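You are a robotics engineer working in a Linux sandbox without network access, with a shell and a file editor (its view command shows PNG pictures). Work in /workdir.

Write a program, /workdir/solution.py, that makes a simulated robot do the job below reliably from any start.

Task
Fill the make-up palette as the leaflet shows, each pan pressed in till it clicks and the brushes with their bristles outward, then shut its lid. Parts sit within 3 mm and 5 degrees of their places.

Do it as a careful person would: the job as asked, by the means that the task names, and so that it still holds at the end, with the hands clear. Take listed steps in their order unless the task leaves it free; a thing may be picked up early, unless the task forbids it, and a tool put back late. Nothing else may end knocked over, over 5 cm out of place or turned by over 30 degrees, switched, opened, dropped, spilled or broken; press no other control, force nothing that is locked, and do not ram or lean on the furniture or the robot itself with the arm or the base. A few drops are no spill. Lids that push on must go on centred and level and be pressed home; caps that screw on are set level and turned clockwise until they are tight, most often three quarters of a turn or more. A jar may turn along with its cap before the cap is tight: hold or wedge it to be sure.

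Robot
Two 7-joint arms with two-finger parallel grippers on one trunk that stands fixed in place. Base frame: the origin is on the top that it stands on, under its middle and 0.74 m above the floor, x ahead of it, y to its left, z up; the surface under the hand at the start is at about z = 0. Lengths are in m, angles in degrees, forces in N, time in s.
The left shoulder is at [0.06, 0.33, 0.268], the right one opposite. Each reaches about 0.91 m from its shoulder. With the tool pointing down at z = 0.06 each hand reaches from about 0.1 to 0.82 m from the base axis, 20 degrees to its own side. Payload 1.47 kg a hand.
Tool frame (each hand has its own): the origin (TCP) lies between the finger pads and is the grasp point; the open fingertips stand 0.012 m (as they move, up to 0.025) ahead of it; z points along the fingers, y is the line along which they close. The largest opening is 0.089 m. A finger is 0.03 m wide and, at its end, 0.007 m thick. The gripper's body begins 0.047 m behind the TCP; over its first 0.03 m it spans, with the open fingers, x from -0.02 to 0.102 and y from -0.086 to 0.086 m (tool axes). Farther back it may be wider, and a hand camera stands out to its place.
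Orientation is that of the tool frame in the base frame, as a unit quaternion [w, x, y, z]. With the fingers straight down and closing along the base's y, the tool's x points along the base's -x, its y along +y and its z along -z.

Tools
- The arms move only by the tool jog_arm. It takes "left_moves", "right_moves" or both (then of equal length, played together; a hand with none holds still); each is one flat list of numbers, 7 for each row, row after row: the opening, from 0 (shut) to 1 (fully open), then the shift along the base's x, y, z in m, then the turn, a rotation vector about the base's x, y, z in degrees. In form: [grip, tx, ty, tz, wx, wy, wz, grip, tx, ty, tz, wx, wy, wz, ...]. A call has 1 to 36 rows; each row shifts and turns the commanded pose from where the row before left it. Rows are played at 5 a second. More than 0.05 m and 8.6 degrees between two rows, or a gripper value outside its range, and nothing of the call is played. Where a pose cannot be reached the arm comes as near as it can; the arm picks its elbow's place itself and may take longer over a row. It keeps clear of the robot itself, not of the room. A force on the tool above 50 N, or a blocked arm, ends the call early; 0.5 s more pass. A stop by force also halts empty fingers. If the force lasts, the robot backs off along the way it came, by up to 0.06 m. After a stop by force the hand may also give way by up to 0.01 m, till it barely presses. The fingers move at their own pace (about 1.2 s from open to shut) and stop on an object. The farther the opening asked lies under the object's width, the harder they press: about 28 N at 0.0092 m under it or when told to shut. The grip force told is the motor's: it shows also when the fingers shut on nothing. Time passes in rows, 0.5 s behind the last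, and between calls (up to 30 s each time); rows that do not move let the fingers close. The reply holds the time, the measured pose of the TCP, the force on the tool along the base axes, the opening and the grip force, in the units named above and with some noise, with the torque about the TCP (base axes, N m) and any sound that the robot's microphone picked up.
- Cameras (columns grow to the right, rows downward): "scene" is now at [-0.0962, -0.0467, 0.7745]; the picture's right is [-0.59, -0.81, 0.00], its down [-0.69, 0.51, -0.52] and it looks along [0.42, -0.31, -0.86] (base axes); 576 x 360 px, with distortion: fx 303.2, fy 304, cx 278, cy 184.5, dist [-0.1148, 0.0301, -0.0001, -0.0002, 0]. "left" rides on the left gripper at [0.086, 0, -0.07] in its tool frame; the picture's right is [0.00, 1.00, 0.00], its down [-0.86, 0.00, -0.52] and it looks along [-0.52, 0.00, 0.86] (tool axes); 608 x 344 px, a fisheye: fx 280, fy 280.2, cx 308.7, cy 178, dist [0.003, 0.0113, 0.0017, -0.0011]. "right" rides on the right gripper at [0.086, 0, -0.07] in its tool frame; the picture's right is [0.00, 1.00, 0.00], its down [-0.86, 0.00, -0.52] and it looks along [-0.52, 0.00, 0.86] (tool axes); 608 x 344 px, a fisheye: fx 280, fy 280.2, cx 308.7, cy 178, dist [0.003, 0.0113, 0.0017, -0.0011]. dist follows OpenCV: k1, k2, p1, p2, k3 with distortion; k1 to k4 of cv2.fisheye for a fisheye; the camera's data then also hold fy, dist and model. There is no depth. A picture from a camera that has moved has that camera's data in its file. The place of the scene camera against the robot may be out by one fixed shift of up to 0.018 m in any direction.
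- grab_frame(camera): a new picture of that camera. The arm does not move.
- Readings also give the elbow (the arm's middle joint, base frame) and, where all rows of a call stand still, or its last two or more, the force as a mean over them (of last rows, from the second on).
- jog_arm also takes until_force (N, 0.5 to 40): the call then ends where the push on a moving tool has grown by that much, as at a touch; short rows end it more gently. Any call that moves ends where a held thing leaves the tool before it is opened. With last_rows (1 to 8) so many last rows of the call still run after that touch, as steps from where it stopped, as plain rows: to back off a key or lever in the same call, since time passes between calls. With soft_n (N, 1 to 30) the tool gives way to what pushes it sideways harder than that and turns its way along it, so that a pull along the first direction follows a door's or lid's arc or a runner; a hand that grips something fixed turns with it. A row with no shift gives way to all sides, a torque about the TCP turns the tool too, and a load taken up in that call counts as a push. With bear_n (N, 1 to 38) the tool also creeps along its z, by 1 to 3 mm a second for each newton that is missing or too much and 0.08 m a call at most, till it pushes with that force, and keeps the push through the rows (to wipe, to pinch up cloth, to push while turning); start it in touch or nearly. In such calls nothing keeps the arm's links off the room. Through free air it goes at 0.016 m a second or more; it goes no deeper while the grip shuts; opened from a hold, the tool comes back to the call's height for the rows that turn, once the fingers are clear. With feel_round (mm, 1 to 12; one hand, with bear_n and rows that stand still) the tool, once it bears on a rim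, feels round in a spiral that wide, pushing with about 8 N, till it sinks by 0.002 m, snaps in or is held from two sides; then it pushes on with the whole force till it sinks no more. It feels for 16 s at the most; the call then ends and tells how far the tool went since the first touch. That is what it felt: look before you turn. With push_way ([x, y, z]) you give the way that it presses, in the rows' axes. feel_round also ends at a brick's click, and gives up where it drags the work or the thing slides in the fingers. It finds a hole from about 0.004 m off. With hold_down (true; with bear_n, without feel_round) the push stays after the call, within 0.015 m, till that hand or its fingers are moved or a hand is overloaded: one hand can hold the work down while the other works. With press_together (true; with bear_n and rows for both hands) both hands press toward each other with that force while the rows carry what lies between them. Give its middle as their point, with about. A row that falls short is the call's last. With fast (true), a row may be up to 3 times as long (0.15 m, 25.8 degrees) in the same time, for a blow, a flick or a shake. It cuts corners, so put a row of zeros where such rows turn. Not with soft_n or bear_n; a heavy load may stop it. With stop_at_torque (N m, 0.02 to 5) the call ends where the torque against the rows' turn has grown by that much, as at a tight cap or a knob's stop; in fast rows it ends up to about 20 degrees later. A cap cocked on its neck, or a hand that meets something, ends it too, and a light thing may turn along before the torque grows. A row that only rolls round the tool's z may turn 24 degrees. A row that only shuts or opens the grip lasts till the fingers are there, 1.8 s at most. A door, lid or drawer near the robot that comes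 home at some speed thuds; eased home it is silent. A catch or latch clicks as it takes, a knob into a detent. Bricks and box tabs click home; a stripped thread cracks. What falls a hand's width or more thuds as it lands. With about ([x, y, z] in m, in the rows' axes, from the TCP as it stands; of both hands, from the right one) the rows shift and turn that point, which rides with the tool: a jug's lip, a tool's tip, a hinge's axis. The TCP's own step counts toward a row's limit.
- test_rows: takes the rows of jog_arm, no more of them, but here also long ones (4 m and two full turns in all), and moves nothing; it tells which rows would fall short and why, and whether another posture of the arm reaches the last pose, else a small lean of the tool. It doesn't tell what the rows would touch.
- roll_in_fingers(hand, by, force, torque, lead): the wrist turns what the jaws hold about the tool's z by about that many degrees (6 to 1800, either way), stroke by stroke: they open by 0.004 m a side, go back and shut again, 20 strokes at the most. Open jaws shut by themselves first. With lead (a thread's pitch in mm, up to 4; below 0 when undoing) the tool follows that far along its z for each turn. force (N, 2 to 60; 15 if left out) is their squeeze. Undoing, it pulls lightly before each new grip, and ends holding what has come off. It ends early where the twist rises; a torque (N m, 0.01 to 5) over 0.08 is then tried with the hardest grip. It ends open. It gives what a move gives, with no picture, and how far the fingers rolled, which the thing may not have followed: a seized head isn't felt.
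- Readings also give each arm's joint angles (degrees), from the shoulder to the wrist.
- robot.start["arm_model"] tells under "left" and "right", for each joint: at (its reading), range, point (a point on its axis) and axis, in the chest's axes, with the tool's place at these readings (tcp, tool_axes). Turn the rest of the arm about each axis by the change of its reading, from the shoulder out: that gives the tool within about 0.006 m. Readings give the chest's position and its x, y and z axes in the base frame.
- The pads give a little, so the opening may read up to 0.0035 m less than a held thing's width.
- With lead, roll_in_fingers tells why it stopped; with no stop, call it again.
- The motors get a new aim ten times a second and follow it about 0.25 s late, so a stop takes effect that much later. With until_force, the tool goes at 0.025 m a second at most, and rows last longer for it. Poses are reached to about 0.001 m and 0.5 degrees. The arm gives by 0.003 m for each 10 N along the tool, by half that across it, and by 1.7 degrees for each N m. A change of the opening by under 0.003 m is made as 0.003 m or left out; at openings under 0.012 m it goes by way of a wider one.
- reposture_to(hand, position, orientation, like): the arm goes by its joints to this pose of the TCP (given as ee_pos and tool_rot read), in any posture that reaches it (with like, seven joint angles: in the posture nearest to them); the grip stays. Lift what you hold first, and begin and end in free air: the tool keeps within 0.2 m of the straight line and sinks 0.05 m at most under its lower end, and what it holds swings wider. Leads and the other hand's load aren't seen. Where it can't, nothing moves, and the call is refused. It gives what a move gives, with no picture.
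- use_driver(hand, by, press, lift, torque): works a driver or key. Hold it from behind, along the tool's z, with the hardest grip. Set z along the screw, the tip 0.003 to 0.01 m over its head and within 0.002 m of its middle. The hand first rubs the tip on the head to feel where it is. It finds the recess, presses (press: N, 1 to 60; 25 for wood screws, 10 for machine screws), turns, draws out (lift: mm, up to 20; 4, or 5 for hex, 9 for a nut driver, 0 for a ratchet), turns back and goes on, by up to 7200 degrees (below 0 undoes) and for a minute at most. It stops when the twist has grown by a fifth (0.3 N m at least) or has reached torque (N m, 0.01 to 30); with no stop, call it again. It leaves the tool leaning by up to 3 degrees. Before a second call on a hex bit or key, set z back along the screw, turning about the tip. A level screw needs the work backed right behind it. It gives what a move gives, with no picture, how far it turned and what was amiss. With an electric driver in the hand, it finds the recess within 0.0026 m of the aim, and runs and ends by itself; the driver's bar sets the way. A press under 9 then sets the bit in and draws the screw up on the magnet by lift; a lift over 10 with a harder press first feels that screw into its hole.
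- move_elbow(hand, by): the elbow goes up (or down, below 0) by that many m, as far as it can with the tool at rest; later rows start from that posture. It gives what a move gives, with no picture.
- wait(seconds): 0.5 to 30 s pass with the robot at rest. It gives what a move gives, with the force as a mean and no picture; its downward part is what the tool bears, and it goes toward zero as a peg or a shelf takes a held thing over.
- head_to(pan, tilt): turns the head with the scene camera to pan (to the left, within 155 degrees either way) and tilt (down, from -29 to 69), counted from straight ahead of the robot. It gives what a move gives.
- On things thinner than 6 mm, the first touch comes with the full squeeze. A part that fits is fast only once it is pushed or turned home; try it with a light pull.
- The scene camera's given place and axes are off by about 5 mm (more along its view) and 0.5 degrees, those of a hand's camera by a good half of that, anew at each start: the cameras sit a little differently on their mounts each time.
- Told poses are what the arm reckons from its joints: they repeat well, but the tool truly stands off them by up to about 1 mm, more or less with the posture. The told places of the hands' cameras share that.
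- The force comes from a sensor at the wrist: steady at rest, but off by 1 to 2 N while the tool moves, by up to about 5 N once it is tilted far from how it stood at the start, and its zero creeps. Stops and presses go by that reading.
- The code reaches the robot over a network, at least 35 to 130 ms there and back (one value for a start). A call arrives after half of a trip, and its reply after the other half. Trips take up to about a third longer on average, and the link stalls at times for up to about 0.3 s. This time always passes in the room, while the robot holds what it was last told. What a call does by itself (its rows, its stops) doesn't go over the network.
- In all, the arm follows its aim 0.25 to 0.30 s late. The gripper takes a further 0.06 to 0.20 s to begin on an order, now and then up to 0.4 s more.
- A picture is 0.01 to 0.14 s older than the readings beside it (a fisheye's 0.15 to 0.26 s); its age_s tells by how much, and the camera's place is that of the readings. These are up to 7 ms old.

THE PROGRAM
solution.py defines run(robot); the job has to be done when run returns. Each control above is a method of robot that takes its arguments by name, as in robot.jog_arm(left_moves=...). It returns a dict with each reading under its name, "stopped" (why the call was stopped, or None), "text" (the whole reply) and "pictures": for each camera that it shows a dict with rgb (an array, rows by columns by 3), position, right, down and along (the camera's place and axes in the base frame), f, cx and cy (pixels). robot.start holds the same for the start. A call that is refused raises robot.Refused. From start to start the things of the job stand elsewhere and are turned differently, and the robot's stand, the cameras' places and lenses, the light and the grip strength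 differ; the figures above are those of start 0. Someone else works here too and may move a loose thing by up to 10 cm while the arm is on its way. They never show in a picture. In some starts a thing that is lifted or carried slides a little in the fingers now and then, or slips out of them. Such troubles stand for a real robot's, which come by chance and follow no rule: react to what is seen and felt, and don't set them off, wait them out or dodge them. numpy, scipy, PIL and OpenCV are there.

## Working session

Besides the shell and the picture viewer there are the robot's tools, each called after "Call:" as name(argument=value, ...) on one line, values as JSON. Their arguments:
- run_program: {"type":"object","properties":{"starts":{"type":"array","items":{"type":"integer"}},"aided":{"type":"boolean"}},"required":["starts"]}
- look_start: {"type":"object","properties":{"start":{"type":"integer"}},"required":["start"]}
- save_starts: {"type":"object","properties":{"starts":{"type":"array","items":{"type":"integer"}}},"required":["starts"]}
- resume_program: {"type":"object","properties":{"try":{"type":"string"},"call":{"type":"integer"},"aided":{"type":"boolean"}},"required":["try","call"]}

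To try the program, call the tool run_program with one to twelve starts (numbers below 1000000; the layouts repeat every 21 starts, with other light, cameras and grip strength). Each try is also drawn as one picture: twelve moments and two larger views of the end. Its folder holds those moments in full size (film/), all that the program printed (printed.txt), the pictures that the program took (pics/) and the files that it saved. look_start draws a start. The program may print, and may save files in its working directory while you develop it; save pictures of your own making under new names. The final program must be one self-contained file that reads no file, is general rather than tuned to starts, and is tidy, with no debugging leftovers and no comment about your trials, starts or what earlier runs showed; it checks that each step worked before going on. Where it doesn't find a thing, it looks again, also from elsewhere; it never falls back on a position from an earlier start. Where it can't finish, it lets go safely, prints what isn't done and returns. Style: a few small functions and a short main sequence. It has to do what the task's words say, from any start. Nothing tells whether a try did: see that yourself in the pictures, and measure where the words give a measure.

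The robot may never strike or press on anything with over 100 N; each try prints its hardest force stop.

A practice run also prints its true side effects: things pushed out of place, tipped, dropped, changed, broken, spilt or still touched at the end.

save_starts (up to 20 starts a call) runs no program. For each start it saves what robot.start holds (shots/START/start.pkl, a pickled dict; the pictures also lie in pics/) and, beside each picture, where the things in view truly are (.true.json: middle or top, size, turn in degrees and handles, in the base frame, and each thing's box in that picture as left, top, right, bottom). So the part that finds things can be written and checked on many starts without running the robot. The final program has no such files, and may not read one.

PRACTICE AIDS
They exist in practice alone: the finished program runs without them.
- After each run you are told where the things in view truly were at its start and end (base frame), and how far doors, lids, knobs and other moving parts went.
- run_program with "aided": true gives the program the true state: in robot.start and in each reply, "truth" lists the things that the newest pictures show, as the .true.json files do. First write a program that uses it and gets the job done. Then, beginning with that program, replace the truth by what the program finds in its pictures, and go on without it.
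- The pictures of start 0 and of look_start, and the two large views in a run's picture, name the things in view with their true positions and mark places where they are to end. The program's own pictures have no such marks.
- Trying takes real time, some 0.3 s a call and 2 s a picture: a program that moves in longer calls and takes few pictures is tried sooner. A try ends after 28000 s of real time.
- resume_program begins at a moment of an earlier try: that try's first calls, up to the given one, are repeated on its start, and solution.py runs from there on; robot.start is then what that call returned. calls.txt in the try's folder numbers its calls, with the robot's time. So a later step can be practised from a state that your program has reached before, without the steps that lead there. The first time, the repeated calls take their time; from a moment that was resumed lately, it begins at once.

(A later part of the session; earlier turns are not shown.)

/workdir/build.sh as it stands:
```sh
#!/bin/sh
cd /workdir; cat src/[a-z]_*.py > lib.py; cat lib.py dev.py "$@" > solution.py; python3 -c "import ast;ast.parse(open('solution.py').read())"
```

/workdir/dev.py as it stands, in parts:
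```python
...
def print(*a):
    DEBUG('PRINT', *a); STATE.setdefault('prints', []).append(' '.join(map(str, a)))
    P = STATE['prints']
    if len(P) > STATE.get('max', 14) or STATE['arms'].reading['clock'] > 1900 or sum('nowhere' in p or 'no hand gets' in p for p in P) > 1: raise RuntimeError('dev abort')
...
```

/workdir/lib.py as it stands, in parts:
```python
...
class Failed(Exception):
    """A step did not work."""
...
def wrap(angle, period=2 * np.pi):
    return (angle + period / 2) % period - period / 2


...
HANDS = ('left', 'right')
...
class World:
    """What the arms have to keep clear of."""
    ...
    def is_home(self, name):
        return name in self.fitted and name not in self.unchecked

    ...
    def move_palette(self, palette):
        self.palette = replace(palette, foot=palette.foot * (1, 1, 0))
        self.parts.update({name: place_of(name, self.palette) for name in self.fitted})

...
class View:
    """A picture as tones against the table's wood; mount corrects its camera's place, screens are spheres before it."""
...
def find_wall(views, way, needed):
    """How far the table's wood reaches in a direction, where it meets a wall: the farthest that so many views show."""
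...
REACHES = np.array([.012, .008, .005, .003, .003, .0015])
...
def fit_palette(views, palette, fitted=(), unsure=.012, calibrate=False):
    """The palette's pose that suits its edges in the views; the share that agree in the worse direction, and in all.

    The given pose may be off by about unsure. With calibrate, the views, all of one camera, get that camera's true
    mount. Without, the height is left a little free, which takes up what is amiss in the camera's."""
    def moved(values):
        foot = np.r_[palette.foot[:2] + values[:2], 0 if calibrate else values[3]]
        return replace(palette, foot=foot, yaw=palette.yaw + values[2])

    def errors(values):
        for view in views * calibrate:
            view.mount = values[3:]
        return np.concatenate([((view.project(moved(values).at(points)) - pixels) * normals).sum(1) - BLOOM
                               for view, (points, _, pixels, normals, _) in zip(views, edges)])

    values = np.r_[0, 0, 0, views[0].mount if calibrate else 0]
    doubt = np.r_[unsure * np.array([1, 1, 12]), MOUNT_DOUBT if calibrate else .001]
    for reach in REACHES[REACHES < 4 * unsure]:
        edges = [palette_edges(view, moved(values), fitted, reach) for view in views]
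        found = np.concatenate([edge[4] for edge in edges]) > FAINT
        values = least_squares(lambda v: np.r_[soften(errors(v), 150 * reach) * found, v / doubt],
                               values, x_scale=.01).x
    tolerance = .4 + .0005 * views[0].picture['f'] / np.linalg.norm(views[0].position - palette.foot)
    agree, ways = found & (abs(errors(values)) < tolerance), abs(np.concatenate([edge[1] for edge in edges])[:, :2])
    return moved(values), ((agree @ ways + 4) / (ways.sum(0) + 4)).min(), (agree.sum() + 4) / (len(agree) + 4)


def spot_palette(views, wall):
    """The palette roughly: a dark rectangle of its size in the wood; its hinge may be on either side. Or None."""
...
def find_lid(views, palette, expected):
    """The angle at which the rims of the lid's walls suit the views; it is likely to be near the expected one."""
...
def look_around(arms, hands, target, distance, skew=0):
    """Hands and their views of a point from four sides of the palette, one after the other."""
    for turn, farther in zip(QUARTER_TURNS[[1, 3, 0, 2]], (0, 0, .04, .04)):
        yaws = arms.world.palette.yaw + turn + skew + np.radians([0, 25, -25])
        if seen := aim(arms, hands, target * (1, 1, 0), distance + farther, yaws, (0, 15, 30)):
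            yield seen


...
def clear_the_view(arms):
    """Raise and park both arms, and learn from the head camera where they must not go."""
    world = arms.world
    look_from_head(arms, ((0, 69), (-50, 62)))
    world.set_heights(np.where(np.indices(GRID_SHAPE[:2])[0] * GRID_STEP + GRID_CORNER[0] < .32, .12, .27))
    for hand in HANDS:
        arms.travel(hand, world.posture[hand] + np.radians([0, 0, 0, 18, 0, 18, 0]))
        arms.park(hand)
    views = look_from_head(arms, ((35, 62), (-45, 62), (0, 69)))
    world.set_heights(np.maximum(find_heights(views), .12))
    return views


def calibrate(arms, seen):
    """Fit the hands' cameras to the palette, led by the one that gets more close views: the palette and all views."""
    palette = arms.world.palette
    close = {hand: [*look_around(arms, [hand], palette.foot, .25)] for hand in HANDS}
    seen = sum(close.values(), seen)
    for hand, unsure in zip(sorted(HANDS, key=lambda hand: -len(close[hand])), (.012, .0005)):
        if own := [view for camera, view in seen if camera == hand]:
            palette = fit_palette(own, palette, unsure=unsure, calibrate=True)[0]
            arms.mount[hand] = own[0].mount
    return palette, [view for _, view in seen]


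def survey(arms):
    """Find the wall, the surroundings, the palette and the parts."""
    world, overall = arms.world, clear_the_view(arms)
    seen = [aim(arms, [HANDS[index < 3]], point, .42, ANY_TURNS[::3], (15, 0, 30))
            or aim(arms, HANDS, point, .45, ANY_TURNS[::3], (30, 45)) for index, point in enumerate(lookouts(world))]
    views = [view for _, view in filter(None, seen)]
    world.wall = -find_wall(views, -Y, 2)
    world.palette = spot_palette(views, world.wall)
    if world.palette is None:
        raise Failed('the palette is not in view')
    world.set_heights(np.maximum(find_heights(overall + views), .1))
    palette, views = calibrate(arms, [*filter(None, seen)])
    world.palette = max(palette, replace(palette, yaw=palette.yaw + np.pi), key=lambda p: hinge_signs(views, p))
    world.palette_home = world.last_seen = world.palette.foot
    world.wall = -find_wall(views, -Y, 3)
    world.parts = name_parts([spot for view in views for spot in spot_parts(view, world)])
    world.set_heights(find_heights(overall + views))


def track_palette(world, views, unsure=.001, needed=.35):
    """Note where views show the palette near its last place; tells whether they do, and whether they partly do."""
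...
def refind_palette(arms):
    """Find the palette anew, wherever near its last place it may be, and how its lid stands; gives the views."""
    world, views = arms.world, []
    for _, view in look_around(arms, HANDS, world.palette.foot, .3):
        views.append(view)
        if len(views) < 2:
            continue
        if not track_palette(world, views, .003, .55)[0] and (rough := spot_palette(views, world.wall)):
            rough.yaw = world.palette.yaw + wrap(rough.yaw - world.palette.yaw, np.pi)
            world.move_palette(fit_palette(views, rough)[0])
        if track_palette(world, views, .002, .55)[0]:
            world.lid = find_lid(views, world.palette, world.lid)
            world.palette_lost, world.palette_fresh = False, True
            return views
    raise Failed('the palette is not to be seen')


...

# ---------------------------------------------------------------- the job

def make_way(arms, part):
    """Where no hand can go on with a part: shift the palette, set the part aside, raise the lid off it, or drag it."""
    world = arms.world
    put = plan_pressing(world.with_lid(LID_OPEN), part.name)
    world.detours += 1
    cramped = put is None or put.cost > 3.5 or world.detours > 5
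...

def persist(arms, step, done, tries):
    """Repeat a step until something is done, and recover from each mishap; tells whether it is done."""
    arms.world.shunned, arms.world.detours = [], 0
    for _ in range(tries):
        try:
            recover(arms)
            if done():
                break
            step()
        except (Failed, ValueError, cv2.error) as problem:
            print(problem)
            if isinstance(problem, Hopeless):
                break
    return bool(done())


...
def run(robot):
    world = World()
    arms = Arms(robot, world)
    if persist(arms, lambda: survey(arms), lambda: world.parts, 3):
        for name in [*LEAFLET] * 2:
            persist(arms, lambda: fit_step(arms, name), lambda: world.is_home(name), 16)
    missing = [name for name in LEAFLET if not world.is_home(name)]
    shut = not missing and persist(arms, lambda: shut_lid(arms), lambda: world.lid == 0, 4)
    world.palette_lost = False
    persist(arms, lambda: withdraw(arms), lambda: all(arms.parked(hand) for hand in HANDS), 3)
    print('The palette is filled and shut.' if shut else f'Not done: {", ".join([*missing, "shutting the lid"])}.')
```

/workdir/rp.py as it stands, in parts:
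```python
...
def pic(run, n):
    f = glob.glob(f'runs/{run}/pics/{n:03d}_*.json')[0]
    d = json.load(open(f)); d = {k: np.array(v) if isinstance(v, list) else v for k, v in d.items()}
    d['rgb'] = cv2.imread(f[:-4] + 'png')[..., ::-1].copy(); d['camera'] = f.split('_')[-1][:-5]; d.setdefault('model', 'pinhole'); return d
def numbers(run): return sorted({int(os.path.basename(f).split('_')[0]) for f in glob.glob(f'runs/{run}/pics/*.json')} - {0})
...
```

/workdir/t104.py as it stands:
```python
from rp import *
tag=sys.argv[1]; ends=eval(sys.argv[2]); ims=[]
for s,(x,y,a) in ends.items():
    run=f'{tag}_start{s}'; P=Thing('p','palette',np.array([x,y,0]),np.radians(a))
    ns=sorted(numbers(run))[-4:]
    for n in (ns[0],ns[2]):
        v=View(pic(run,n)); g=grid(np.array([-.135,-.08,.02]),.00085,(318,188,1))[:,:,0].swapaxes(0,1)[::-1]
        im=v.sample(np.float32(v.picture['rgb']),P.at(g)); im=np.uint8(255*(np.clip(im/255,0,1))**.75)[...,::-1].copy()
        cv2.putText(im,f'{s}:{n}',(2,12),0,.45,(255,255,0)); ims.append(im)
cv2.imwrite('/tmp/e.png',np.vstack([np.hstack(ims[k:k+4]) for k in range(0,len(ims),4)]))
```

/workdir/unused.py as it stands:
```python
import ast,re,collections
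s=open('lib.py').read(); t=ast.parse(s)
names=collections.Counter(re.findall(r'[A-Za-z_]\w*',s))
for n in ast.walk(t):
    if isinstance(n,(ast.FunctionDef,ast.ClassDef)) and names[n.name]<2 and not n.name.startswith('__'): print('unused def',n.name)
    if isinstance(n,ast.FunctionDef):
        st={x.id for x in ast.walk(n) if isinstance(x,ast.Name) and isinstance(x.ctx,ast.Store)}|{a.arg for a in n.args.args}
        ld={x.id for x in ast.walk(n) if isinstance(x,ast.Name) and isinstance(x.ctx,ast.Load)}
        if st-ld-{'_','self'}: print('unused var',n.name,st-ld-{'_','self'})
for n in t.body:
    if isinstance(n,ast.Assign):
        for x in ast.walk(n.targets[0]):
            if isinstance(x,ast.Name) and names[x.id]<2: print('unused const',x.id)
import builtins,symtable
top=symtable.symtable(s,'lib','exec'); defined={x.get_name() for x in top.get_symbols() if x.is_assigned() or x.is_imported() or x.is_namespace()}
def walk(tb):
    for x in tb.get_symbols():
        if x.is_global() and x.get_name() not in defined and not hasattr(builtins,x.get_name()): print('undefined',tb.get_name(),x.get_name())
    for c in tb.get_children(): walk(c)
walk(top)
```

```bash
cd /workdir; python3 - <<'E'
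import re
def sub(f,a,b):
    s=open(f).read(); assert s.count(a)==1,(f,a); open(f,'w').write(s.replace(a,b))
f='src/f_find.py'
sub(f,"REACHES[REACHES < 4 * unsure]","REACHES[REACHES < 4 * (unsure + .001 * calibrate)]")
sub(f,'''    values = np.r_[0, 0, 0, views[0].mount if calibrate else 0]
''','''    values = np.zeros(9 if calibrate else 4)
    for view in views * calibrate:
        view.mount = values[3:]
''')
h='src/h_job.py'
s=open(h).read()
a=s.index('def calibrate('); b=s.index('def survey(')
s=s[:a]+'''def calibrate(arms, seen):
    """Fit each hand's camera to the palette, then to where the better fit has it; gives the palette and all views."""
    def fit(hand, palette, unsure):
        own = [view for camera, view in seen if camera == hand]
        return *fit_palette(own, palette, unsure=unsure, calibrate=True)[:2], own[0].mount

    close = {hand: [*look_around(arms, [hand], arms.world.palette.foot, .25)] for hand in HANDS}
    seen = sum(close.values(), seen)
    alone = {hand: fit(hand, arms.world.palette, .012) for hand in dict(seen)}
    palette = alone[max(alone, key=lambda hand: alone[hand][1] * len(close[hand]))][0]
    for hand, (_, share, mount) in alone.items():
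        _, tied_share, tied_mount = fit(hand, palette, .0005)
        arms.mount[hand] = tied_mount if tied_share > share - .05 else mount
    for hand, view in seen:
        view.mount = arms.mount[hand]
    return palette, [view for _, view in seen]


'''+s[b:]
a=s.index('    world, views = arms.world, []\n    for _, view in look_around(arms, HANDS, world.palette.foot, .3):'); b=s.index("    raise Failed('the palette is not to be seen')")
s=s[:a]+'''    world = arms.world
    for hands in (HANDS, HANDS[:1], HANDS[1:]):
        views = []
        for _, view in look_around(arms, hands, world.palette.foot, .3):
            views.append(view)
            if len(views) < 2:
                continue
            if not track_palette(world, views, .003, .55)[0] and (rough := spot_palette(views, world.wall)):
                rough.yaw = world.palette.yaw + wrap(rough.yaw - world.palette.yaw, np.pi)
                world.move_palette(fit_palette(views, rough)[0])
            if track_palette(world, views, .002, .55)[0]:
                world.lid = find_lid(views, world.palette, world.lid)
                world.palette_lost, world.palette_fresh = False, True
                return views
'''+s[b:]
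open(h,'w').write(s)
sub(h,'''def persist(arms, step, done, tries):
    """Repeat a step until something is done, and recover from each mishap; tells whether it is done."""
    arms.world.shunned, arms.world.detours = [], 0
    for _ in range(tries):
        try:
''','''def persist(arms, step, done, tries, deadline=np.inf):
    """Repeat a step until something is done, and recover from each mishap; tells whether it is done."""
    arms.world.shunned, arms.world.detours = [], 0
    for _ in range(tries):
        if arms.reading['clock'] > deadline:
            break
        try:
''')
sub(h,'''    if persist(arms, lambda: survey(arms), lambda: world.parts, 3):
''','''    deadline = robot.start['clock'] + PATIENCE
    if persist(arms, lambda: survey(arms), lambda: world.parts, 3):
''')
sub(h,"lambda: world.is_home(name), 16)","lambda: world.is_home(name), 16, deadline)")
sub(h,'''# ---------------------------------------------------------------- the job

''','''# ---------------------------------------------------------------- the job

# The seconds after which it gives up on parts that are still not home.
PATIENCE = 2400


''')
E
./build.sh; cp final_v5.py solution.py; awk 'length>120' lib.py; python3 unused.py; grep -n "^HANDS" lib.py
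cat > t107.py <<'E'
from rp import *
import lib, types, multiprocessing as mp
def one(d):
    run=os.path.basename(d)
    N=numbers(run)[5:24]; V=[]
    for n in N:
        p=pic(run,n)
        if p['position'][2]<.215 and len(V)>8: break
        V.append(View(p))
    V=V[:15]
    w=World(); wall=-find_wall(V[:7],-Y,2); w.palette=spot_palette(V[:7],wall)
    arms=types.SimpleNamespace(world=w,mount={})
    lib.look_around=lambda arms,hands,*a:[(hands[0],v) for v in V[7:] if v.picture['camera']==hands[0]]
    P,views=lib.calibrate(arms,[(v.picture['camera'],v) for v in V[:7]])
    out=f"{run[9:]:4s} {P.foot[:2].round(4)} {np.degrees(P.yaw):.1f}"
    for h in HANDS:
        own=[v for v in V if v.picture['camera']==h]; f=fit_palette(own,P,unsure=.001); m=arms.mount[h].copy()
        g=fit_palette(own,w.palette,calibrate=True)
        out+=f" | {h[0]} {f[1]:.2f} (free {g[1]:.2f}) d{((f[0].foot-P.foot)*1e3).round(1)} dm {abs(own[0].mount-m)[:3].max()*1e3:.1f}"
    return out
with mp.Pool(2) as p:
    for s in p.imap(one,['runs/048_start74','runs/045_start80']+[d for d in sorted(glob.glob('runs/04[124578]_start*')) if d[-2:] not in ('74','78','80')]): print(s,flush=True)
E
OMP_NUM_THREADS=1 timeout 200 python3 t107.py
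```

```text
60:HANDS = ('left', 'right')
74   [ 0.2961 -0.1848] 11.7 | l 0.77 (free 0.52) d[-1.1 -0.4  0. ] dm 3.0 | r 0.72 (free 0.71) d[-0.  -0.  -0.1] dm 0.0
80   [ 0.2212 -0.3943] 87.8 | l 0.85 (free 0.86) d[-0.2 -0.5 -0.1] dm 3.0 | r 0.86 (free 0.86) d[-0.  0. -0.] dm 0.0
46   [ 0.2599 -0.3765] 94.9 | l 0.83 (free 0.84) d[ 0.  -0.4 -0. ] dm 0.1 | r 0.90 (free 0.90) d[ 0.  0. -0.] dm 0.0
48   [ 0.2829 -0.2974] 87.9 | l 0.85 (free 0.85) d[-0.5  0.7 -0. ] dm 0.1 | r 0.85 (free 0.86) d[-0.  0. -0.] dm 0.0
50   [ 0.2085 -0.1484] 92.9 | l 0.87 (free 0.87) d[-0. -0.  0.] dm 0.0 | r 0.84 (free 0.84) d[-0.6 -0.7 -0. ] dm 0.0
52   [ 0.2339 -0.1593] 92.9 | l 0.87 (free 0.87) d[ 0. -0. -0.] dm 0.0 | r 0.84 (free 0.84) d[-0.2  0.3  0. ] dm 0.0
53   [ 0.2961 -0.1863] 11.5 | l 0.70 (free 0.70) d[ 0.4 -0.1 -0. ] dm 0.1 | r 0.75 (free 0.76) d[ 0.  -0.  -0.1] dm 0.0
54   [ 0.2629 -0.1751] 90.2 | l 0.86 (free 0.86) d[-0. -0.  0.] dm 0.0 | r 0.81 (free 0.80) d[ 0.5 -0.1 -0. ] dm 0.0
55   [ 0.2848 -0.1975] 95.6 | l 0.79 (free 0.79) d[-0. -0. -0.] dm 0.0 | r 0.78 (free 0.78) d[-0.1  0.5 -0. ] dm 0.0
56   [ 0.2843 -0.1248] 87.6 | l 0.87 (free 0.87) d[-0.  0.  0.] dm 0.0 | r 0.87 (free 0.87) d[-1.2 -0.5 -0. ] dm 0.1
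58   [ 0.2821 -0.3418] 159.9 | l 0.87 (free 0.87) d[ 0. -0. -0.] dm 0.0 | r 0.81 (free 0.81) d[-0.1  0.  -0. ] dm 0.0
60   [ 0.2486 -0.1871] 91.8 | l 0.83 (free 0.83) d[-0. -0. -0.] dm 0.0 | r 0.80 (free 0.80) d[ 0.4  0.  -0. ] dm 0.0
61   [ 0.2898 -0.1769] 78.7 | l 0.76 (free 0.76) d[-0.   0.6 -0. ] dm 0.0 | r 0.80 (free 0.80) d[-0. -0. -0.] dm 0.0
63   [ 0.2793 -0.2709] 95.8 | l 0.89 (free 0.89) d[-0. -0. -0.] dm 0.0 | r 0.77 (free 0.77) d[-0.8  0.7  0. ] dm 0.0
57   [ 0.2855 -0.0897] 77.4 | l 0.70 (free 0.69) d[ 0.5 -1.7  0. ] dm 0.2 | r 0.74 (free 0.73) d[-0.   0.  -0.1] dm 0.0
59   [ 0.2211 -0.397 ] 87.7 | l 0.81 (free 0.82) d[ 0.3 -0.3 -0.1] dm 1.1 | r 0.90 (free 0.89) d[-0.  0. -0.] dm 0.0
68   [ 0.2655 -0.4394] 74.9 | l 0.88 (free 0.88) d[-0.1 -0.  -0. ] dm 1.0 | r 0.86 (free 0.85) d[-0. -0. -0.] dm 0.0
72   [ 0.3261 -0.2053] 174.8 | l 0.84 (free 0.84) d[ 0.  0. -0.] dm 0.0 | r 0.77 (free 0.77) d[-0.4 -0.1 -0. ] dm 0.3
83   [ 0.2772 -0.1323] 98.9 | l 0.78 (free 0.77) d[-0.8 -0.1 -0. ] dm 0.0 | r 0.80 (free 0.79) d[0. 0. 0.] dm 0.0
85   [ 0.2778 -0.0694] 72.5 | l 0.78 (free 0.78) d[ 0.3 -0.5 -0. ] dm 0.0 | r 0.82 (free 0.81) d[-0.  -0.  -0.1] dm 0.0
101  [ 0.223  -0.3937] 88.0 | l 0.86 (free 0.87) d[-0.4 -1.  -0.1] dm 0.9 | r 0.86 (free 0.87) d[-0.  0. -0.] dm 0.0
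104  [ 0.2766 -0.1311] 98.8 | l 0.90 (free 0.90) d[-0. -0. -0.] dm 0.0 | r 0.88 (free 0.88) d[-0.4 -0.2 -0. ] dm 0.0
106  [ 0.2779 -0.0695] 72.4 | l 0.82 (free 0.83) d[-0.  0. -0.] dm 0.0 | r 0.81 (free 0.81) d[-0.6 -0.2  0. ] dm 0.0
65   [ 0.2507 -0.084 ] 91.5 | l 0.85 (free 0.85) d[-0.  0. -0.] dm 0.0 | r 0.83 (free 0.83) d[0.2 0.7 0. ] dm 0.0
66   [ 0.254  -0.1559] 86.8 | l 0.88 (free 0.87) d[ 0. -0. -0.] dm 0.0 | r 0.78 (free 0.77) d[-0.7  0.1 -0. ] dm 0.1
122  [ 0.2218 -0.3955] 87.8 | l 0.86 (free 0.87) d[-0.1  0.1 -0. ] dm 0.4 | r 0.91 (free 0.92) d[-0. -0. -0.] dm 0.0
42   [ 0.2774 -0.2694] 95.8 | l 0.85 (free 0.85) d[ 0.  0. -0.] dm 0.0 | r 0.77 (free 0.78) d[ 0.7  0.6 -0. ] dm 0.0
67   [ 0.2589 -0.377 ] 94.9 | l 0.83 (free 0.83) d[ 0.2 -1.  -0. ] dm 0.2 | r 0.87 (free 0.87) d[ 0.  0. -0.] dm 0.0
69   [ 0.2826 -0.2978] 87.7 | l 0.90 (free 0.90) d[-0.  0.  0.] dm 0.0 | r 0.86 (free 0.86) d[ 0.1  0.1 -0. ] dm 0.0
70   [ 0.2711 -0.0727] 93.5 | l 0.85 (free 0.85) d[-0.  -0.1 -0. ] dm 0.0 | r 0.85 (free 0.85) d[-0. -0. -0.] dm 0.0
71   [ 0.2082 -0.1486] 92.8 | l 0.89 (free 0.89) d[ 0.  0. -0.] dm 0.0 | r 0.83 (free 0.83) d[ 0.9  0.5 -0.1] dm 0.1
73   [ 0.2362 -0.1598] 93.0 | l 0.88 (free 0.88) d[-0. -0. -0.] dm 0.0 | r 0.84 (free 0.84) d[-0.4  0.2 -0. ] dm 0.0
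75   [ 0.2638 -0.1752] 90.4 | l 0.84 (free 0.83) d[-0.4 -0.7  0. ] dm 0.0 | r 0.83 (free 0.84) d[-0.  0. -0.] dm 0.0
76   [ 0.2857 -0.1963] 95.7 | l 0.83 (free 0.83) d[-0.4 -0.6 -0. ] dm 0.0 | r 0.87 (free 0.86) d[-0. -0. -0.] dm 0.0
77   [ 0.2844 -0.124 ] 88.0 | l 0.87 (free 0.87) d[-0.1  0.3  0. ] dm 0.1 | r 0.87 (free 0.87) d[-0.   0.  -0.1] dm 0.0
```

```bash
cd /workdir; ./build.sh; cp lib.py solution.py; cp lib.py final_v6.py; cp -r src src_bak12; python3 -c "import solution; print(solution.PATIENCE)"; python3 -m pyflakes solution.py 2>&1 | head; sed -n '/^def calibrate/,/^def track_palette/p;/^def persist/,$p' solution.py
```

```text
2400
python3.13: No module named pyflakes
def calibrate(arms, seen):
    """Fit each hand's camera to the palette, then to where the better fit has it; gives the palette and all views."""
    def fit(hand, palette, unsure):
        own = [view for camera, view in seen if camera == hand]
        return *fit_palette(own, palette, unsure=unsure, calibrate=True)[:2], own[0].mount

    close = {hand: [*look_around(arms, [hand], arms.world.palette.foot, .25)] for hand in HANDS}
    seen = sum(close.values(), seen)
    alone = {hand: fit(hand, arms.world.palette, .012) for hand in dict(seen)}
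    palette = alone[max(alone, key=lambda hand: alone[hand][1] * len(close[hand]))][0]
    for hand, (_, share, mount) in alone.items():
        _, tied_share, tied_mount = fit(hand, palette, .0005)
        arms.mount[hand] = tied_mount if tied_share > share - .05 else mount
    for hand, view in seen:
        view.mount = arms.mount[hand]
    return palette, [view for _, view in seen]


def survey(arms):
    """Find the wall, the surroundings, the palette and the parts."""
    world, overall = arms.world, clear_the_view(arms)
    seen = [aim(arms, [HANDS[index < 3]], point, .42, ANY_TURNS[::3], (15, 0, 30))
            or aim(arms, HANDS, point, .45, ANY_TURNS[::3], (30, 45)) for index, point in enumerate(lookouts(world))]
    views = [view for _, view in filter(None, seen)]
    world.wall = -find_wall(views, -Y, 2)
    world.palette = spot_palette(views, world.wall)
    if world.palette is None:
        raise Failed('the palette is not in view')
    world.set_heights(np.maximum(find_heights(overall + views), .1))
    palette, views = calibrate(arms, [*filter(None, seen)])
    world.palette = max(palette, replace(palette, yaw=palette.yaw + np.pi), key=lambda p: hinge_signs(views, p))
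    world.palette_home = world.last_seen = world.palette.foot
    world.wall = -find_wall(views, -Y, 3)
    world.parts = name_parts([spot for view in views for spot in spot_parts(view, world)])
    world.set_heights(find_heights(overall + views))


def track_palette(world, views, unsure=.001, needed=.35):
def persist(arms, step, done, tries, deadline=np.inf):
    """Repeat a step until something is done, and recover from each mishap; tells whether it is done."""
    arms.world.shunned, arms.world.detours = [], 0
    for _ in range(tries):
        if arms.reading['clock'] > deadline:
            break
        try:
            recover(arms)
            if done():
                break
            step()
        except (Failed, ValueError, cv2.error) as problem:
            print(problem)
            if isinstance(problem, Hopeless):
                break
    return bool(done())


def withdraw(arms):
    for hand in HANDS:
        arms.park(hand)


def run(robot):
    world = World()
    arms = Arms(robot, world)
    deadline = robot.start['clock'] + PATIENCE
    if persist(arms, lambda: survey(arms), lambda: world.parts, 3):
        for name in [*LEAFLET] * 2:
            persist(arms, lambda: fit_step(arms, name), lambda: world.is_home(name), 16, deadline)
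    missing = [name for name in LEAFLET if not world.is_home(name)]
    shut = not missing and persist(arms, lambda: shut_lid(arms), lambda: world.lid == 0, 4)
    world.palette_lost = False
    persist(arms, lambda: withdraw(arms), lambda: all(arms.parked(hand) for hand in HANDS), 3)
    print('The palette is filled and shut.' if shut else f'Not done: {", ".join([*missing, "shutting the lid"])}.')
```

Call:
run_program(starts=[95,143,99,79,81,82])

```text
start 95: the program ran to its end; ended at 1088 s after 630 calls; force stops 0; side effects: none; picture: runs/049_start95/film.png
truly, at the start (base frame, m): make-up palette middle [0.296, -0.185, 0.007], turned 12.0 degrees; pink eye brush middle [0.177, 0.043, 0.005], turned 6.0 degrees; white eye brush middle [0.056, -0.143, 0.005], turned -88.0 degrees; champagne eye shadow pan middle [0.375, -0.364, 0.006], turned 166.0 degrees; gilt eye shadow pan middle [0.333, -0.049, 0.006], turned -134.0 degrees; copper eye shadow pan middle [0.279, -0.421, 0.006], turned -33.0 degrees; cocoa eye shadow pan middle [0.192, -0.054, 0.006], turned 159.0 degrees; plum eye shadow pan middle [0.411, 0.005, 0.006], turned -156.0 degrees; frost eye shadow pan middle [0.191, -0.426, 0.006], turned 111.0 degrees; slate eye shadow pan middle [0.197, 0.103, 0.006], turned -119.0 degrees; moss eye shadow pan middle [0.262, -0.51, 0.006], turned 0.0 degrees; lagoon eye shadow pan middle [0.418, -0.525, 0.006], turned -112.0 degrees; navy eye shadow pan middle [0.118, -0.03, 0.006], turned -168.0 degrees; petal blush pan middle [0.318, -0.487, 0.006], turned 12.0 degrees; poppy blush pan middle [0.28, 0.062, 0.006], turned -165.0 degrees; leaflet middle [0.567, -0.23, 0.133], turned -94.0 degrees
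truly, at the end (base frame, m): make-up palette middle [0.304, -0.202, 0.007], turned 8.0 degrees; pink eye brush middle [0.247, -0.209, 0.013], turned -172.0 degrees; white eye brush middle [0.359, -0.194, 0.013], turned 8.0 degrees; champagne eye shadow pan middle [0.201, -0.176, 0.014], turned -82.0 degrees; gilt eye shadow pan middle [0.236, -0.171, 0.014], turned -172.0 degrees; copper eye shadow pan middle [0.272, -0.166, 0.014], turned 8.0 degrees; cocoa eye shadow pan middle [0.307, -0.161, 0.014], turned 98.0 degrees; plum eye shadow pan middle [0.342, -0.156, 0.014], turned -172.0 degrees; frost eye shadow pan middle [0.213, -0.255, 0.014], turned -172.0 degrees; slate eye shadow pan middle [0.248, -0.25, 0.014], turned -82.0 degrees; moss eye shadow pan middle [0.283, -0.245, 0.014], turned -82.0 degrees; lagoon eye shadow pan middle [0.318, -0.24, 0.014], turned -82.0 degrees; navy eye shadow pan middle [0.353, -0.235, 0.014], turned -82.0 degrees; petal blush pan middle [0.388, -0.149, 0.014], turned 77.0 degrees; poppy blush pan middle [0.4, -0.228, 0.014], turned 158.0 degrees; lipstick stand plinth middle [0.381, 0.547, 0.01], turned -90.0 degrees
truly, parts that move: make-up palette lid turns from 0 (shut) to 140 (open) degrees: 140 at the start, -0 to 140 on the way, -0 at the end
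frost slipped out
frost does not go home
lagoon slipped out
The palette is filled and shut.

start 143: the program ran to its end; ended at 929 s after 492 calls; force stops 0; side effects: none; picture: runs/049_start143/film.png
truly, at the start (base frame, m): make-up palette middle [0.221, -0.395, 0.007], turned -92.0 degrees; pink eye brush middle [0.314, -0.092, 0.005], turned 73.0 degrees; white eye brush middle [0.226, -0.613, 0.005], turned -39.0 degrees; champagne eye shadow pan middle [0.045, -0.517, 0.006], turned -46.0 degrees; gilt eye shadow pan middle [0.212, -0.104, 0.006], turned -6.0 degrees; copper eye shadow pan middle [0.329, -0.655, 0.006], turned -62.0 degrees; cocoa eye shadow pan middle [0.302, -0.217, 0.006], turned -71.0 degrees; plum eye shadow pan middle [0.383, -0.258, 0.006], turned -90.0 degrees; frost eye shadow pan middle [0.357, -0.505, 0.006], turned 4.0 degrees; slate eye shadow pan middle [0.405, -0.12, 0.006], turned -15.0 degrees; moss eye shadow pan middle [0.113, -0.664, 0.006], turned -15.0 degrees; lagoon eye shadow pan middle [0.194, -0.695, 0.006], turned 107.0 degrees; navy eye shadow pan middle [0.408, -0.186, 0.006], turned 79.0 degrees; petal blush pan middle [0.401, -0.652, 0.006], turned 174.0 degrees; poppy blush pan middle [0.133, -0.192, 0.006], turned 165.0 degrees; header card middle [0.401, 0.075, 0.104], turned -90.0 degrees
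truly, at the end (base frame, m): make-up palette middle [0.251, -0.398, 0.007], turned -86.0 degrees; pink eye brush middle [0.246, -0.34, 0.013], turned 94.0 degrees; white eye brush middle [0.254, -0.454, 0.013], turned -86.0 degrees; champagne eye shadow pan middle [0.283, -0.297, 0.014], turned 94.0 degrees; gilt eye shadow pan middle [0.286, -0.332, 0.014], turned 4.0 degrees; copper eye shadow pan middle [0.289, -0.368, 0.014], turned -176.0 degrees; cocoa eye shadow pan middle [0.291, -0.403, 0.014], turned -86.0 degrees; plum eye shadow pan middle [0.294, -0.439, 0.014], turned 94.0 degrees; frost eye shadow pan middle [0.204, -0.303, 0.014], turned -176.0 degrees; slate eye shadow pan middle [0.206, -0.338, 0.014], turned 5.0 degrees; moss eye shadow pan middle [0.209, -0.374, 0.014], turned 94.0 degrees; lagoon eye shadow pan middle [0.212, -0.409, 0.014], turned 5.0 degrees; navy eye shadow pan middle [0.214, -0.445, 0.014], turned -176.0 degrees; petal blush pan middle [0.297, -0.486, 0.014], turned -152.0 degrees; poppy blush pan middle [0.218, -0.492, 0.014], turned 51.0 degrees; lipstick rack middle [0.299, 0.608, 0.008], turned -90.0 degrees
truly, parts that move: make-up palette lid turns from 0 (shut) to 140 (open) degrees: 140 at the start, -0 to 140 on the way, -0 at the end
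The palette is filled and shut.

start 99: the program ran to its end; ended at 921 s after 503 calls; force stops 0; side effects: none; picture: runs/049_start99/film.png
truly, at the start (base frame, m): make-up palette middle [0.285, -0.089, 0.007], turned -103.0 degrees; pink eye brush middle [0.225, 0.122, 0.005], turned -106.0 degrees; white eye brush middle [0.352, -0.307, 0.005], turned -74.0 degrees; champagne eye shadow pan middle [0.225, -0.275, 0.006], turned 168.0 degrees; gilt eye shadow pan middle [0.426, -0.009, 0.006], turned 158.0 degrees; copper eye shadow pan middle [0.433, -0.304, 0.006], turned 163.0 degrees; cocoa eye shadow pan middle [0.071, 0.101, 0.006], turned 111.0 degrees; plum eye shadow pan middle [0.113, 0.244, 0.006], turned -116.0 degrees; frost eye shadow pan middle [0.443, -0.376, 0.006], turned -63.0 degrees; slate eye shadow pan middle [0.168, 0.1, 0.006], turned -61.0 degrees; moss eye shadow pan middle [0.26, -0.368, 0.006], turned 77.0 degrees; lagoon eye shadow pan middle [0.293, -0.285, 0.006], turned 101.0 degrees; navy eye shadow pan middle [0.332, 0.104, 0.006], turned 108.0 degrees; petal blush pan middle [0.135, -0.238, 0.006], turned 17.0 degrees; poppy blush pan middle [0.502, 0.139, 0.006], turned -56.0 degrees; make-up palette lid middle [0.412, -0.118, 0.052], turned to 140.0 degrees (shut 0.0, open 140.0)
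truly, at the end (base frame, m): make-up palette middle [0.285, -0.081, 0.007], turned -102.0 degrees; pink eye brush middle [0.296, -0.025, 0.013], turned 78.0 degrees; white eye brush middle [0.274, -0.139, 0.013], turned -102.0 degrees; champagne eye shadow pan middle [0.344, 0.007, 0.014], turned -102.0 degrees; gilt eye shadow pan middle [0.337, -0.028, 0.014], turned 168.0 degrees; copper eye shadow pan middle [0.33, -0.063, 0.014], turned -12.0 degrees; cocoa eye shadow pan middle [0.323, -0.098, 0.014], turned 78.0 degrees; plum eye shadow pan middle [0.316, -0.132, 0.014], turned -102.0 degrees; frost eye shadow pan middle [0.266, 0.023, 0.014], turned -101.0 degrees; slate eye shadow pan middle [0.259, -0.012, 0.014], turned -102.0 degrees; moss eye shadow pan middle [0.252, -0.047, 0.014], turned -101.0 degrees; lagoon eye shadow pan middle [0.245, -0.082, 0.014], turned 168.0 degrees; navy eye shadow pan middle [0.237, -0.116, 0.014], turned 78.0 degrees; petal blush pan middle [0.306, -0.178, 0.014], turned 36.0 degrees; poppy blush pan middle [0.228, -0.162, 0.014], turned -96.0 degrees; lipstick stand plinth middle [0.381, 0.647, 0.01], turned -90.0 degrees
truly, parts that move: make-up palette lid turns from 0 (shut) to 140 (open) degrees: 140 at the start, -0 to 140 on the way, -0 at the end
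The palette is filled and shut.

start 79: the program ran to its end; ended at 1305 s after 690 calls; force stops 0; side effects: none; picture: runs/049_start79/film.png
truly, at the start (base frame, m): make-up palette middle [0.282, -0.341, 0.007], turned 160.0 degrees; pink eye brush middle [0.496, -0.15, 0.005], turned -70.0 degrees; white eye brush middle [0.265, -0.698, 0.005], turned -20.0 degrees; champagne eye shadow pan middle [0.242, -0.593, 0.006], turned 70.0 degrees; gilt eye shadow pan middle [0.23, -0.099, 0.006], turned 139.0 degrees; copper eye shadow pan middle [0.102, -0.663, 0.006], turned -141.0 degrees; cocoa eye shadow pan middle [0.297, -0.064, 0.006], turned -139.0 degrees; plum eye shadow pan middle [0.325, -0.159, 0.006], turned 127.0 degrees; frost eye shadow pan middle [0.349, -0.691, 0.006], turned -117.0 degrees; slate eye shadow pan middle [0.198, -0.183, 0.006], turned -111.0 degrees; moss eye shadow pan middle [0.237, -0.499, 0.006], turned -74.0 degrees; lagoon eye shadow pan middle [0.413, -0.56, 0.006], turned -100.0 degrees; navy eye shadow pan middle [-0.002, -0.231, 0.006], turned 123.0 degrees; petal blush pan middle [0.318, -0.571, 0.006], turned -32.0 degrees; poppy blush pan middle [0.12, 0.006, 0.006], turned -112.0 degrees; header card middle [0.401, 0.075, 0.104], turned -90.0 degrees
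truly, at the end (base frame, m): make-up palette middle [0.303, -0.333, 0.007], turned 160.0 degrees; pink eye brush middle [0.356, -0.351, 0.013], turned -19.0 degrees; white eye brush middle [0.248, -0.314, 0.013], turned 160.0 degrees; champagne eye shadow pan middle [0.382, -0.404, 0.014], turned 70.0 degrees; gilt eye shadow pan middle [0.349, -0.392, 0.014], turned 161.0 degrees; copper eye shadow pan middle [0.315, -0.38, 0.014], turned 160.0 degrees; cocoa eye shadow pan middle [0.282, -0.368, 0.014], turned -110.0 degrees; plum eye shadow pan middle [0.248, -0.356, 0.014], turned 70.0 degrees; frost eye shadow pan middle [0.409, -0.328, 0.014], turned -20.0 degrees; slate eye shadow pan middle [0.376, -0.316, 0.014], turned 160.0 degrees; moss eye shadow pan middle [0.342, -0.305, 0.014], turned -20.0 degrees; lagoon eye shadow pan middle [0.309, -0.293, 0.014], turned -20.0 degrees; navy eye shadow pan middle [0.275, -0.281, 0.014], turned -20.0 degrees; petal blush pan middle [0.204, -0.34, 0.014], turned 38.0 degrees; poppy blush pan middle [0.231, -0.265, 0.014], turned 169.0 degrees; sand tester lipstick middle [0.221, 0.608, 0.043], turned -90.0 degrees
truly, parts that move: make-up palette lid turns from 0 (shut) to 140 (open) degrees: 140 at the start, -0 to 140 on the way, -0 at the end
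champagne does not meet its well
champagne does not meet its well
cocoa slipped out
slate does not meet its well
slate slipped out
navy slipped out
The palette is filled and shut.

start 81: the program ran to its end; ended at 819 s after 443 calls; force stops 0; side effects: none; picture: runs/049_start81/film.png
truly, at the start (base frame, m): make-up palette middle [0.249, -0.188, 0.007], turned -88.0 degrees; pink eye brush middle [0.411, 0.022, 0.005], turned 126.0 degrees; white eye brush middle [0.377, -0.395, 0.005], turned -138.0 degrees; champagne eye shadow pan middle [0.287, -0.435, 0.006], turned -37.0 degrees; gilt eye shadow pan middle [0.236, -0.028, 0.006], turned 78.0 degrees; copper eye shadow pan middle [0.142, -0.452, 0.006], turned -84.0 degrees; cocoa eye shadow pan middle [0.288, 0.114, 0.006], turned 90.0 degrees; plum eye shadow pan middle [0.13, -0.207, 0.006], turned 125.0 degrees; frost eye shadow pan middle [0.198, -0.528, 0.006], turned 121.0 degrees; slate eye shadow pan middle [0.29, 0.004, 0.006], turned 28.0 degrees; moss eye shadow pan middle [0.168, -0.398, 0.006], turned -81.0 degrees; lagoon eye shadow pan middle [0.05, -0.462, 0.006], turned -27.0 degrees; navy eye shadow pan middle [0.193, 0.146, 0.006], turned -28.0 degrees; petal blush pan middle [0.091, -0.111, 0.006], turned -81.0 degrees; poppy blush pan middle [0.063, 0.183, 0.006], turned -13.0 degrees; header card middle [0.401, 0.275, 0.104], turned -90.0 degrees
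truly, at the end (base frame, m): make-up palette middle [0.262, -0.18, 0.007], turned -86.0 degrees; pink eye brush middle [0.257, -0.123, 0.013], turned 94.0 degrees; white eye brush middle [0.265, -0.238, 0.013], turned -86.0 degrees; champagne eye shadow pan middle [0.295, -0.079, 0.014], turned 4.0 degrees; gilt eye shadow pan middle [0.297, -0.114, 0.014], turned 4.0 degrees; copper eye shadow pan middle [0.3, -0.15, 0.014], turned 4.0 degrees; cocoa eye shadow pan middle [0.302, -0.185, 0.014], turned 94.0 degrees; plum eye shadow pan middle [0.305, -0.221, 0.014], turned -176.0 degrees; frost eye shadow pan middle [0.215, -0.085, 0.014], turned -176.0 degrees; slate eye shadow pan middle [0.218, -0.12, 0.014], turned 4.0 degrees; moss eye shadow pan middle [0.22, -0.155, 0.014], turned 4.0 degrees; lagoon eye shadow pan middle [0.222, -0.191, 0.014], turned 94.0 degrees; navy eye shadow pan middle [0.225, -0.226, 0.014], turned -176.0 degrees; petal blush pan middle [0.308, -0.268, 0.014], turned -137.0 degrees; poppy blush pan middle [0.228, -0.273, 0.014], turned 66.0 degrees; violet tester lipstick middle [0.221, 0.756, 0.043], turned -90.0 degrees
truly, parts that move: make-up palette lid turns from 0 (shut) to 140 (open) degrees: 140 at the start, -0 to 140 on the way, -0 at the end
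the fingers did not get hold of champagne
The palette is filled and shut.

start 82: the program ran to its end; ended at 883 s after 489 calls; force stops 0; side effects: none; picture: runs/049_start82/film.png
truly, at the start (base frame, m): make-up palette middle [0.289, -0.177, 0.007], turned -101.0 degrees; pink eye brush middle [0.384, 0.051, 0.005], turned 135.0 degrees; white eye brush middle [0.487, -0.454, 0.005], turned 71.0 degrees; champagne eye shadow pan middle [0.436, -0.348, 0.006], turned 166.0 degrees; gilt eye shadow pan middle [0.034, 0.1, 0.006], turned 117.0 degrees; copper eye shadow pan middle [0.088, -0.452, 0.006], turned -161.0 degrees; cocoa eye shadow pan middle [0.145, 0.023, 0.006], turned 79.0 degrees; plum eye shadow pan middle [0.261, 0.086, 0.006], turned 87.0 degrees; frost eye shadow pan middle [0.325, -0.409, 0.006], turned 24.0 degrees; slate eye shadow pan middle [0.167, -0.163, 0.006], turned 3.0 degrees; moss eye shadow pan middle [0.262, -0.354, 0.006], turned 180.0 degrees; lagoon eye shadow pan middle [0.134, -0.258, 0.006], turned -141.0 degrees; navy eye shadow pan middle [0.153, -0.041, 0.006], turned -4.0 degrees; petal blush pan middle [0.266, -0.49, 0.006], turned -12.0 degrees; poppy blush pan middle [0.186, 0.111, 0.006], turned -152.0 degrees; leaflet middle [0.576, -0.097, 0.133], turned -86.0 degrees
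truly, at the end (base frame, m): make-up palette middle [0.298, -0.185, 0.007], turned -100.0 degrees; pink eye brush middle [0.307, -0.129, 0.013], turned 80.0 degrees; white eye brush middle [0.287, -0.241, 0.013], turned -100.0 degrees; champagne eye shadow pan middle [0.355, -0.095, 0.014], turned -100.0 degrees; gilt eye shadow pan middle [0.349, -0.13, 0.014], turned 170.0 degrees; copper eye shadow pan middle [0.342, -0.165, 0.014], turned -11.0 degrees; cocoa eye shadow pan middle [0.336, -0.2, 0.014], turned -10.0 degrees; plum eye shadow pan middle [0.329, -0.235, 0.014], turned -10.0 degrees; frost eye shadow pan middle [0.276, -0.081, 0.014], turned 80.0 degrees; slate eye shadow pan middle [0.27, -0.116, 0.014], turned 79.0 degrees; moss eye shadow pan middle [0.263, -0.151, 0.014], turned 170.0 degrees; lagoon eye shadow pan middle [0.257, -0.186, 0.014], turned 80.0 degrees; navy eye shadow pan middle [0.251, -0.221, 0.014], turned -10.0 degrees; petal blush pan middle [0.321, -0.281, 0.014], turned 37.0 degrees; poppy blush pan middle [0.242, -0.267, 0.014], turned -166.0 degrees; sand tester lipstick middle [0.221, 0.808, 0.043], turned -90.0 degrees
truly, parts that move: make-up palette lid turns from 0 (shut) to 140 (open) degrees: 140 at the start, -0 to 140 on the way, -0 at the end
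cocoa slipped out
the fingers did not get hold of cocoa
The palette is filled and shut.
```

```bash
cd /workdir; python3 t104.py 049 "{95:(.304,-.202,8),143:(.251,-.398,-86),99:(.285,-.081,-102),79:(.303,-.333,160),81:(.262,-.18,-86),82:(.298,-.185,-100)}"; cmp solution.py final_v6.py && echo same
```

```text
same
```

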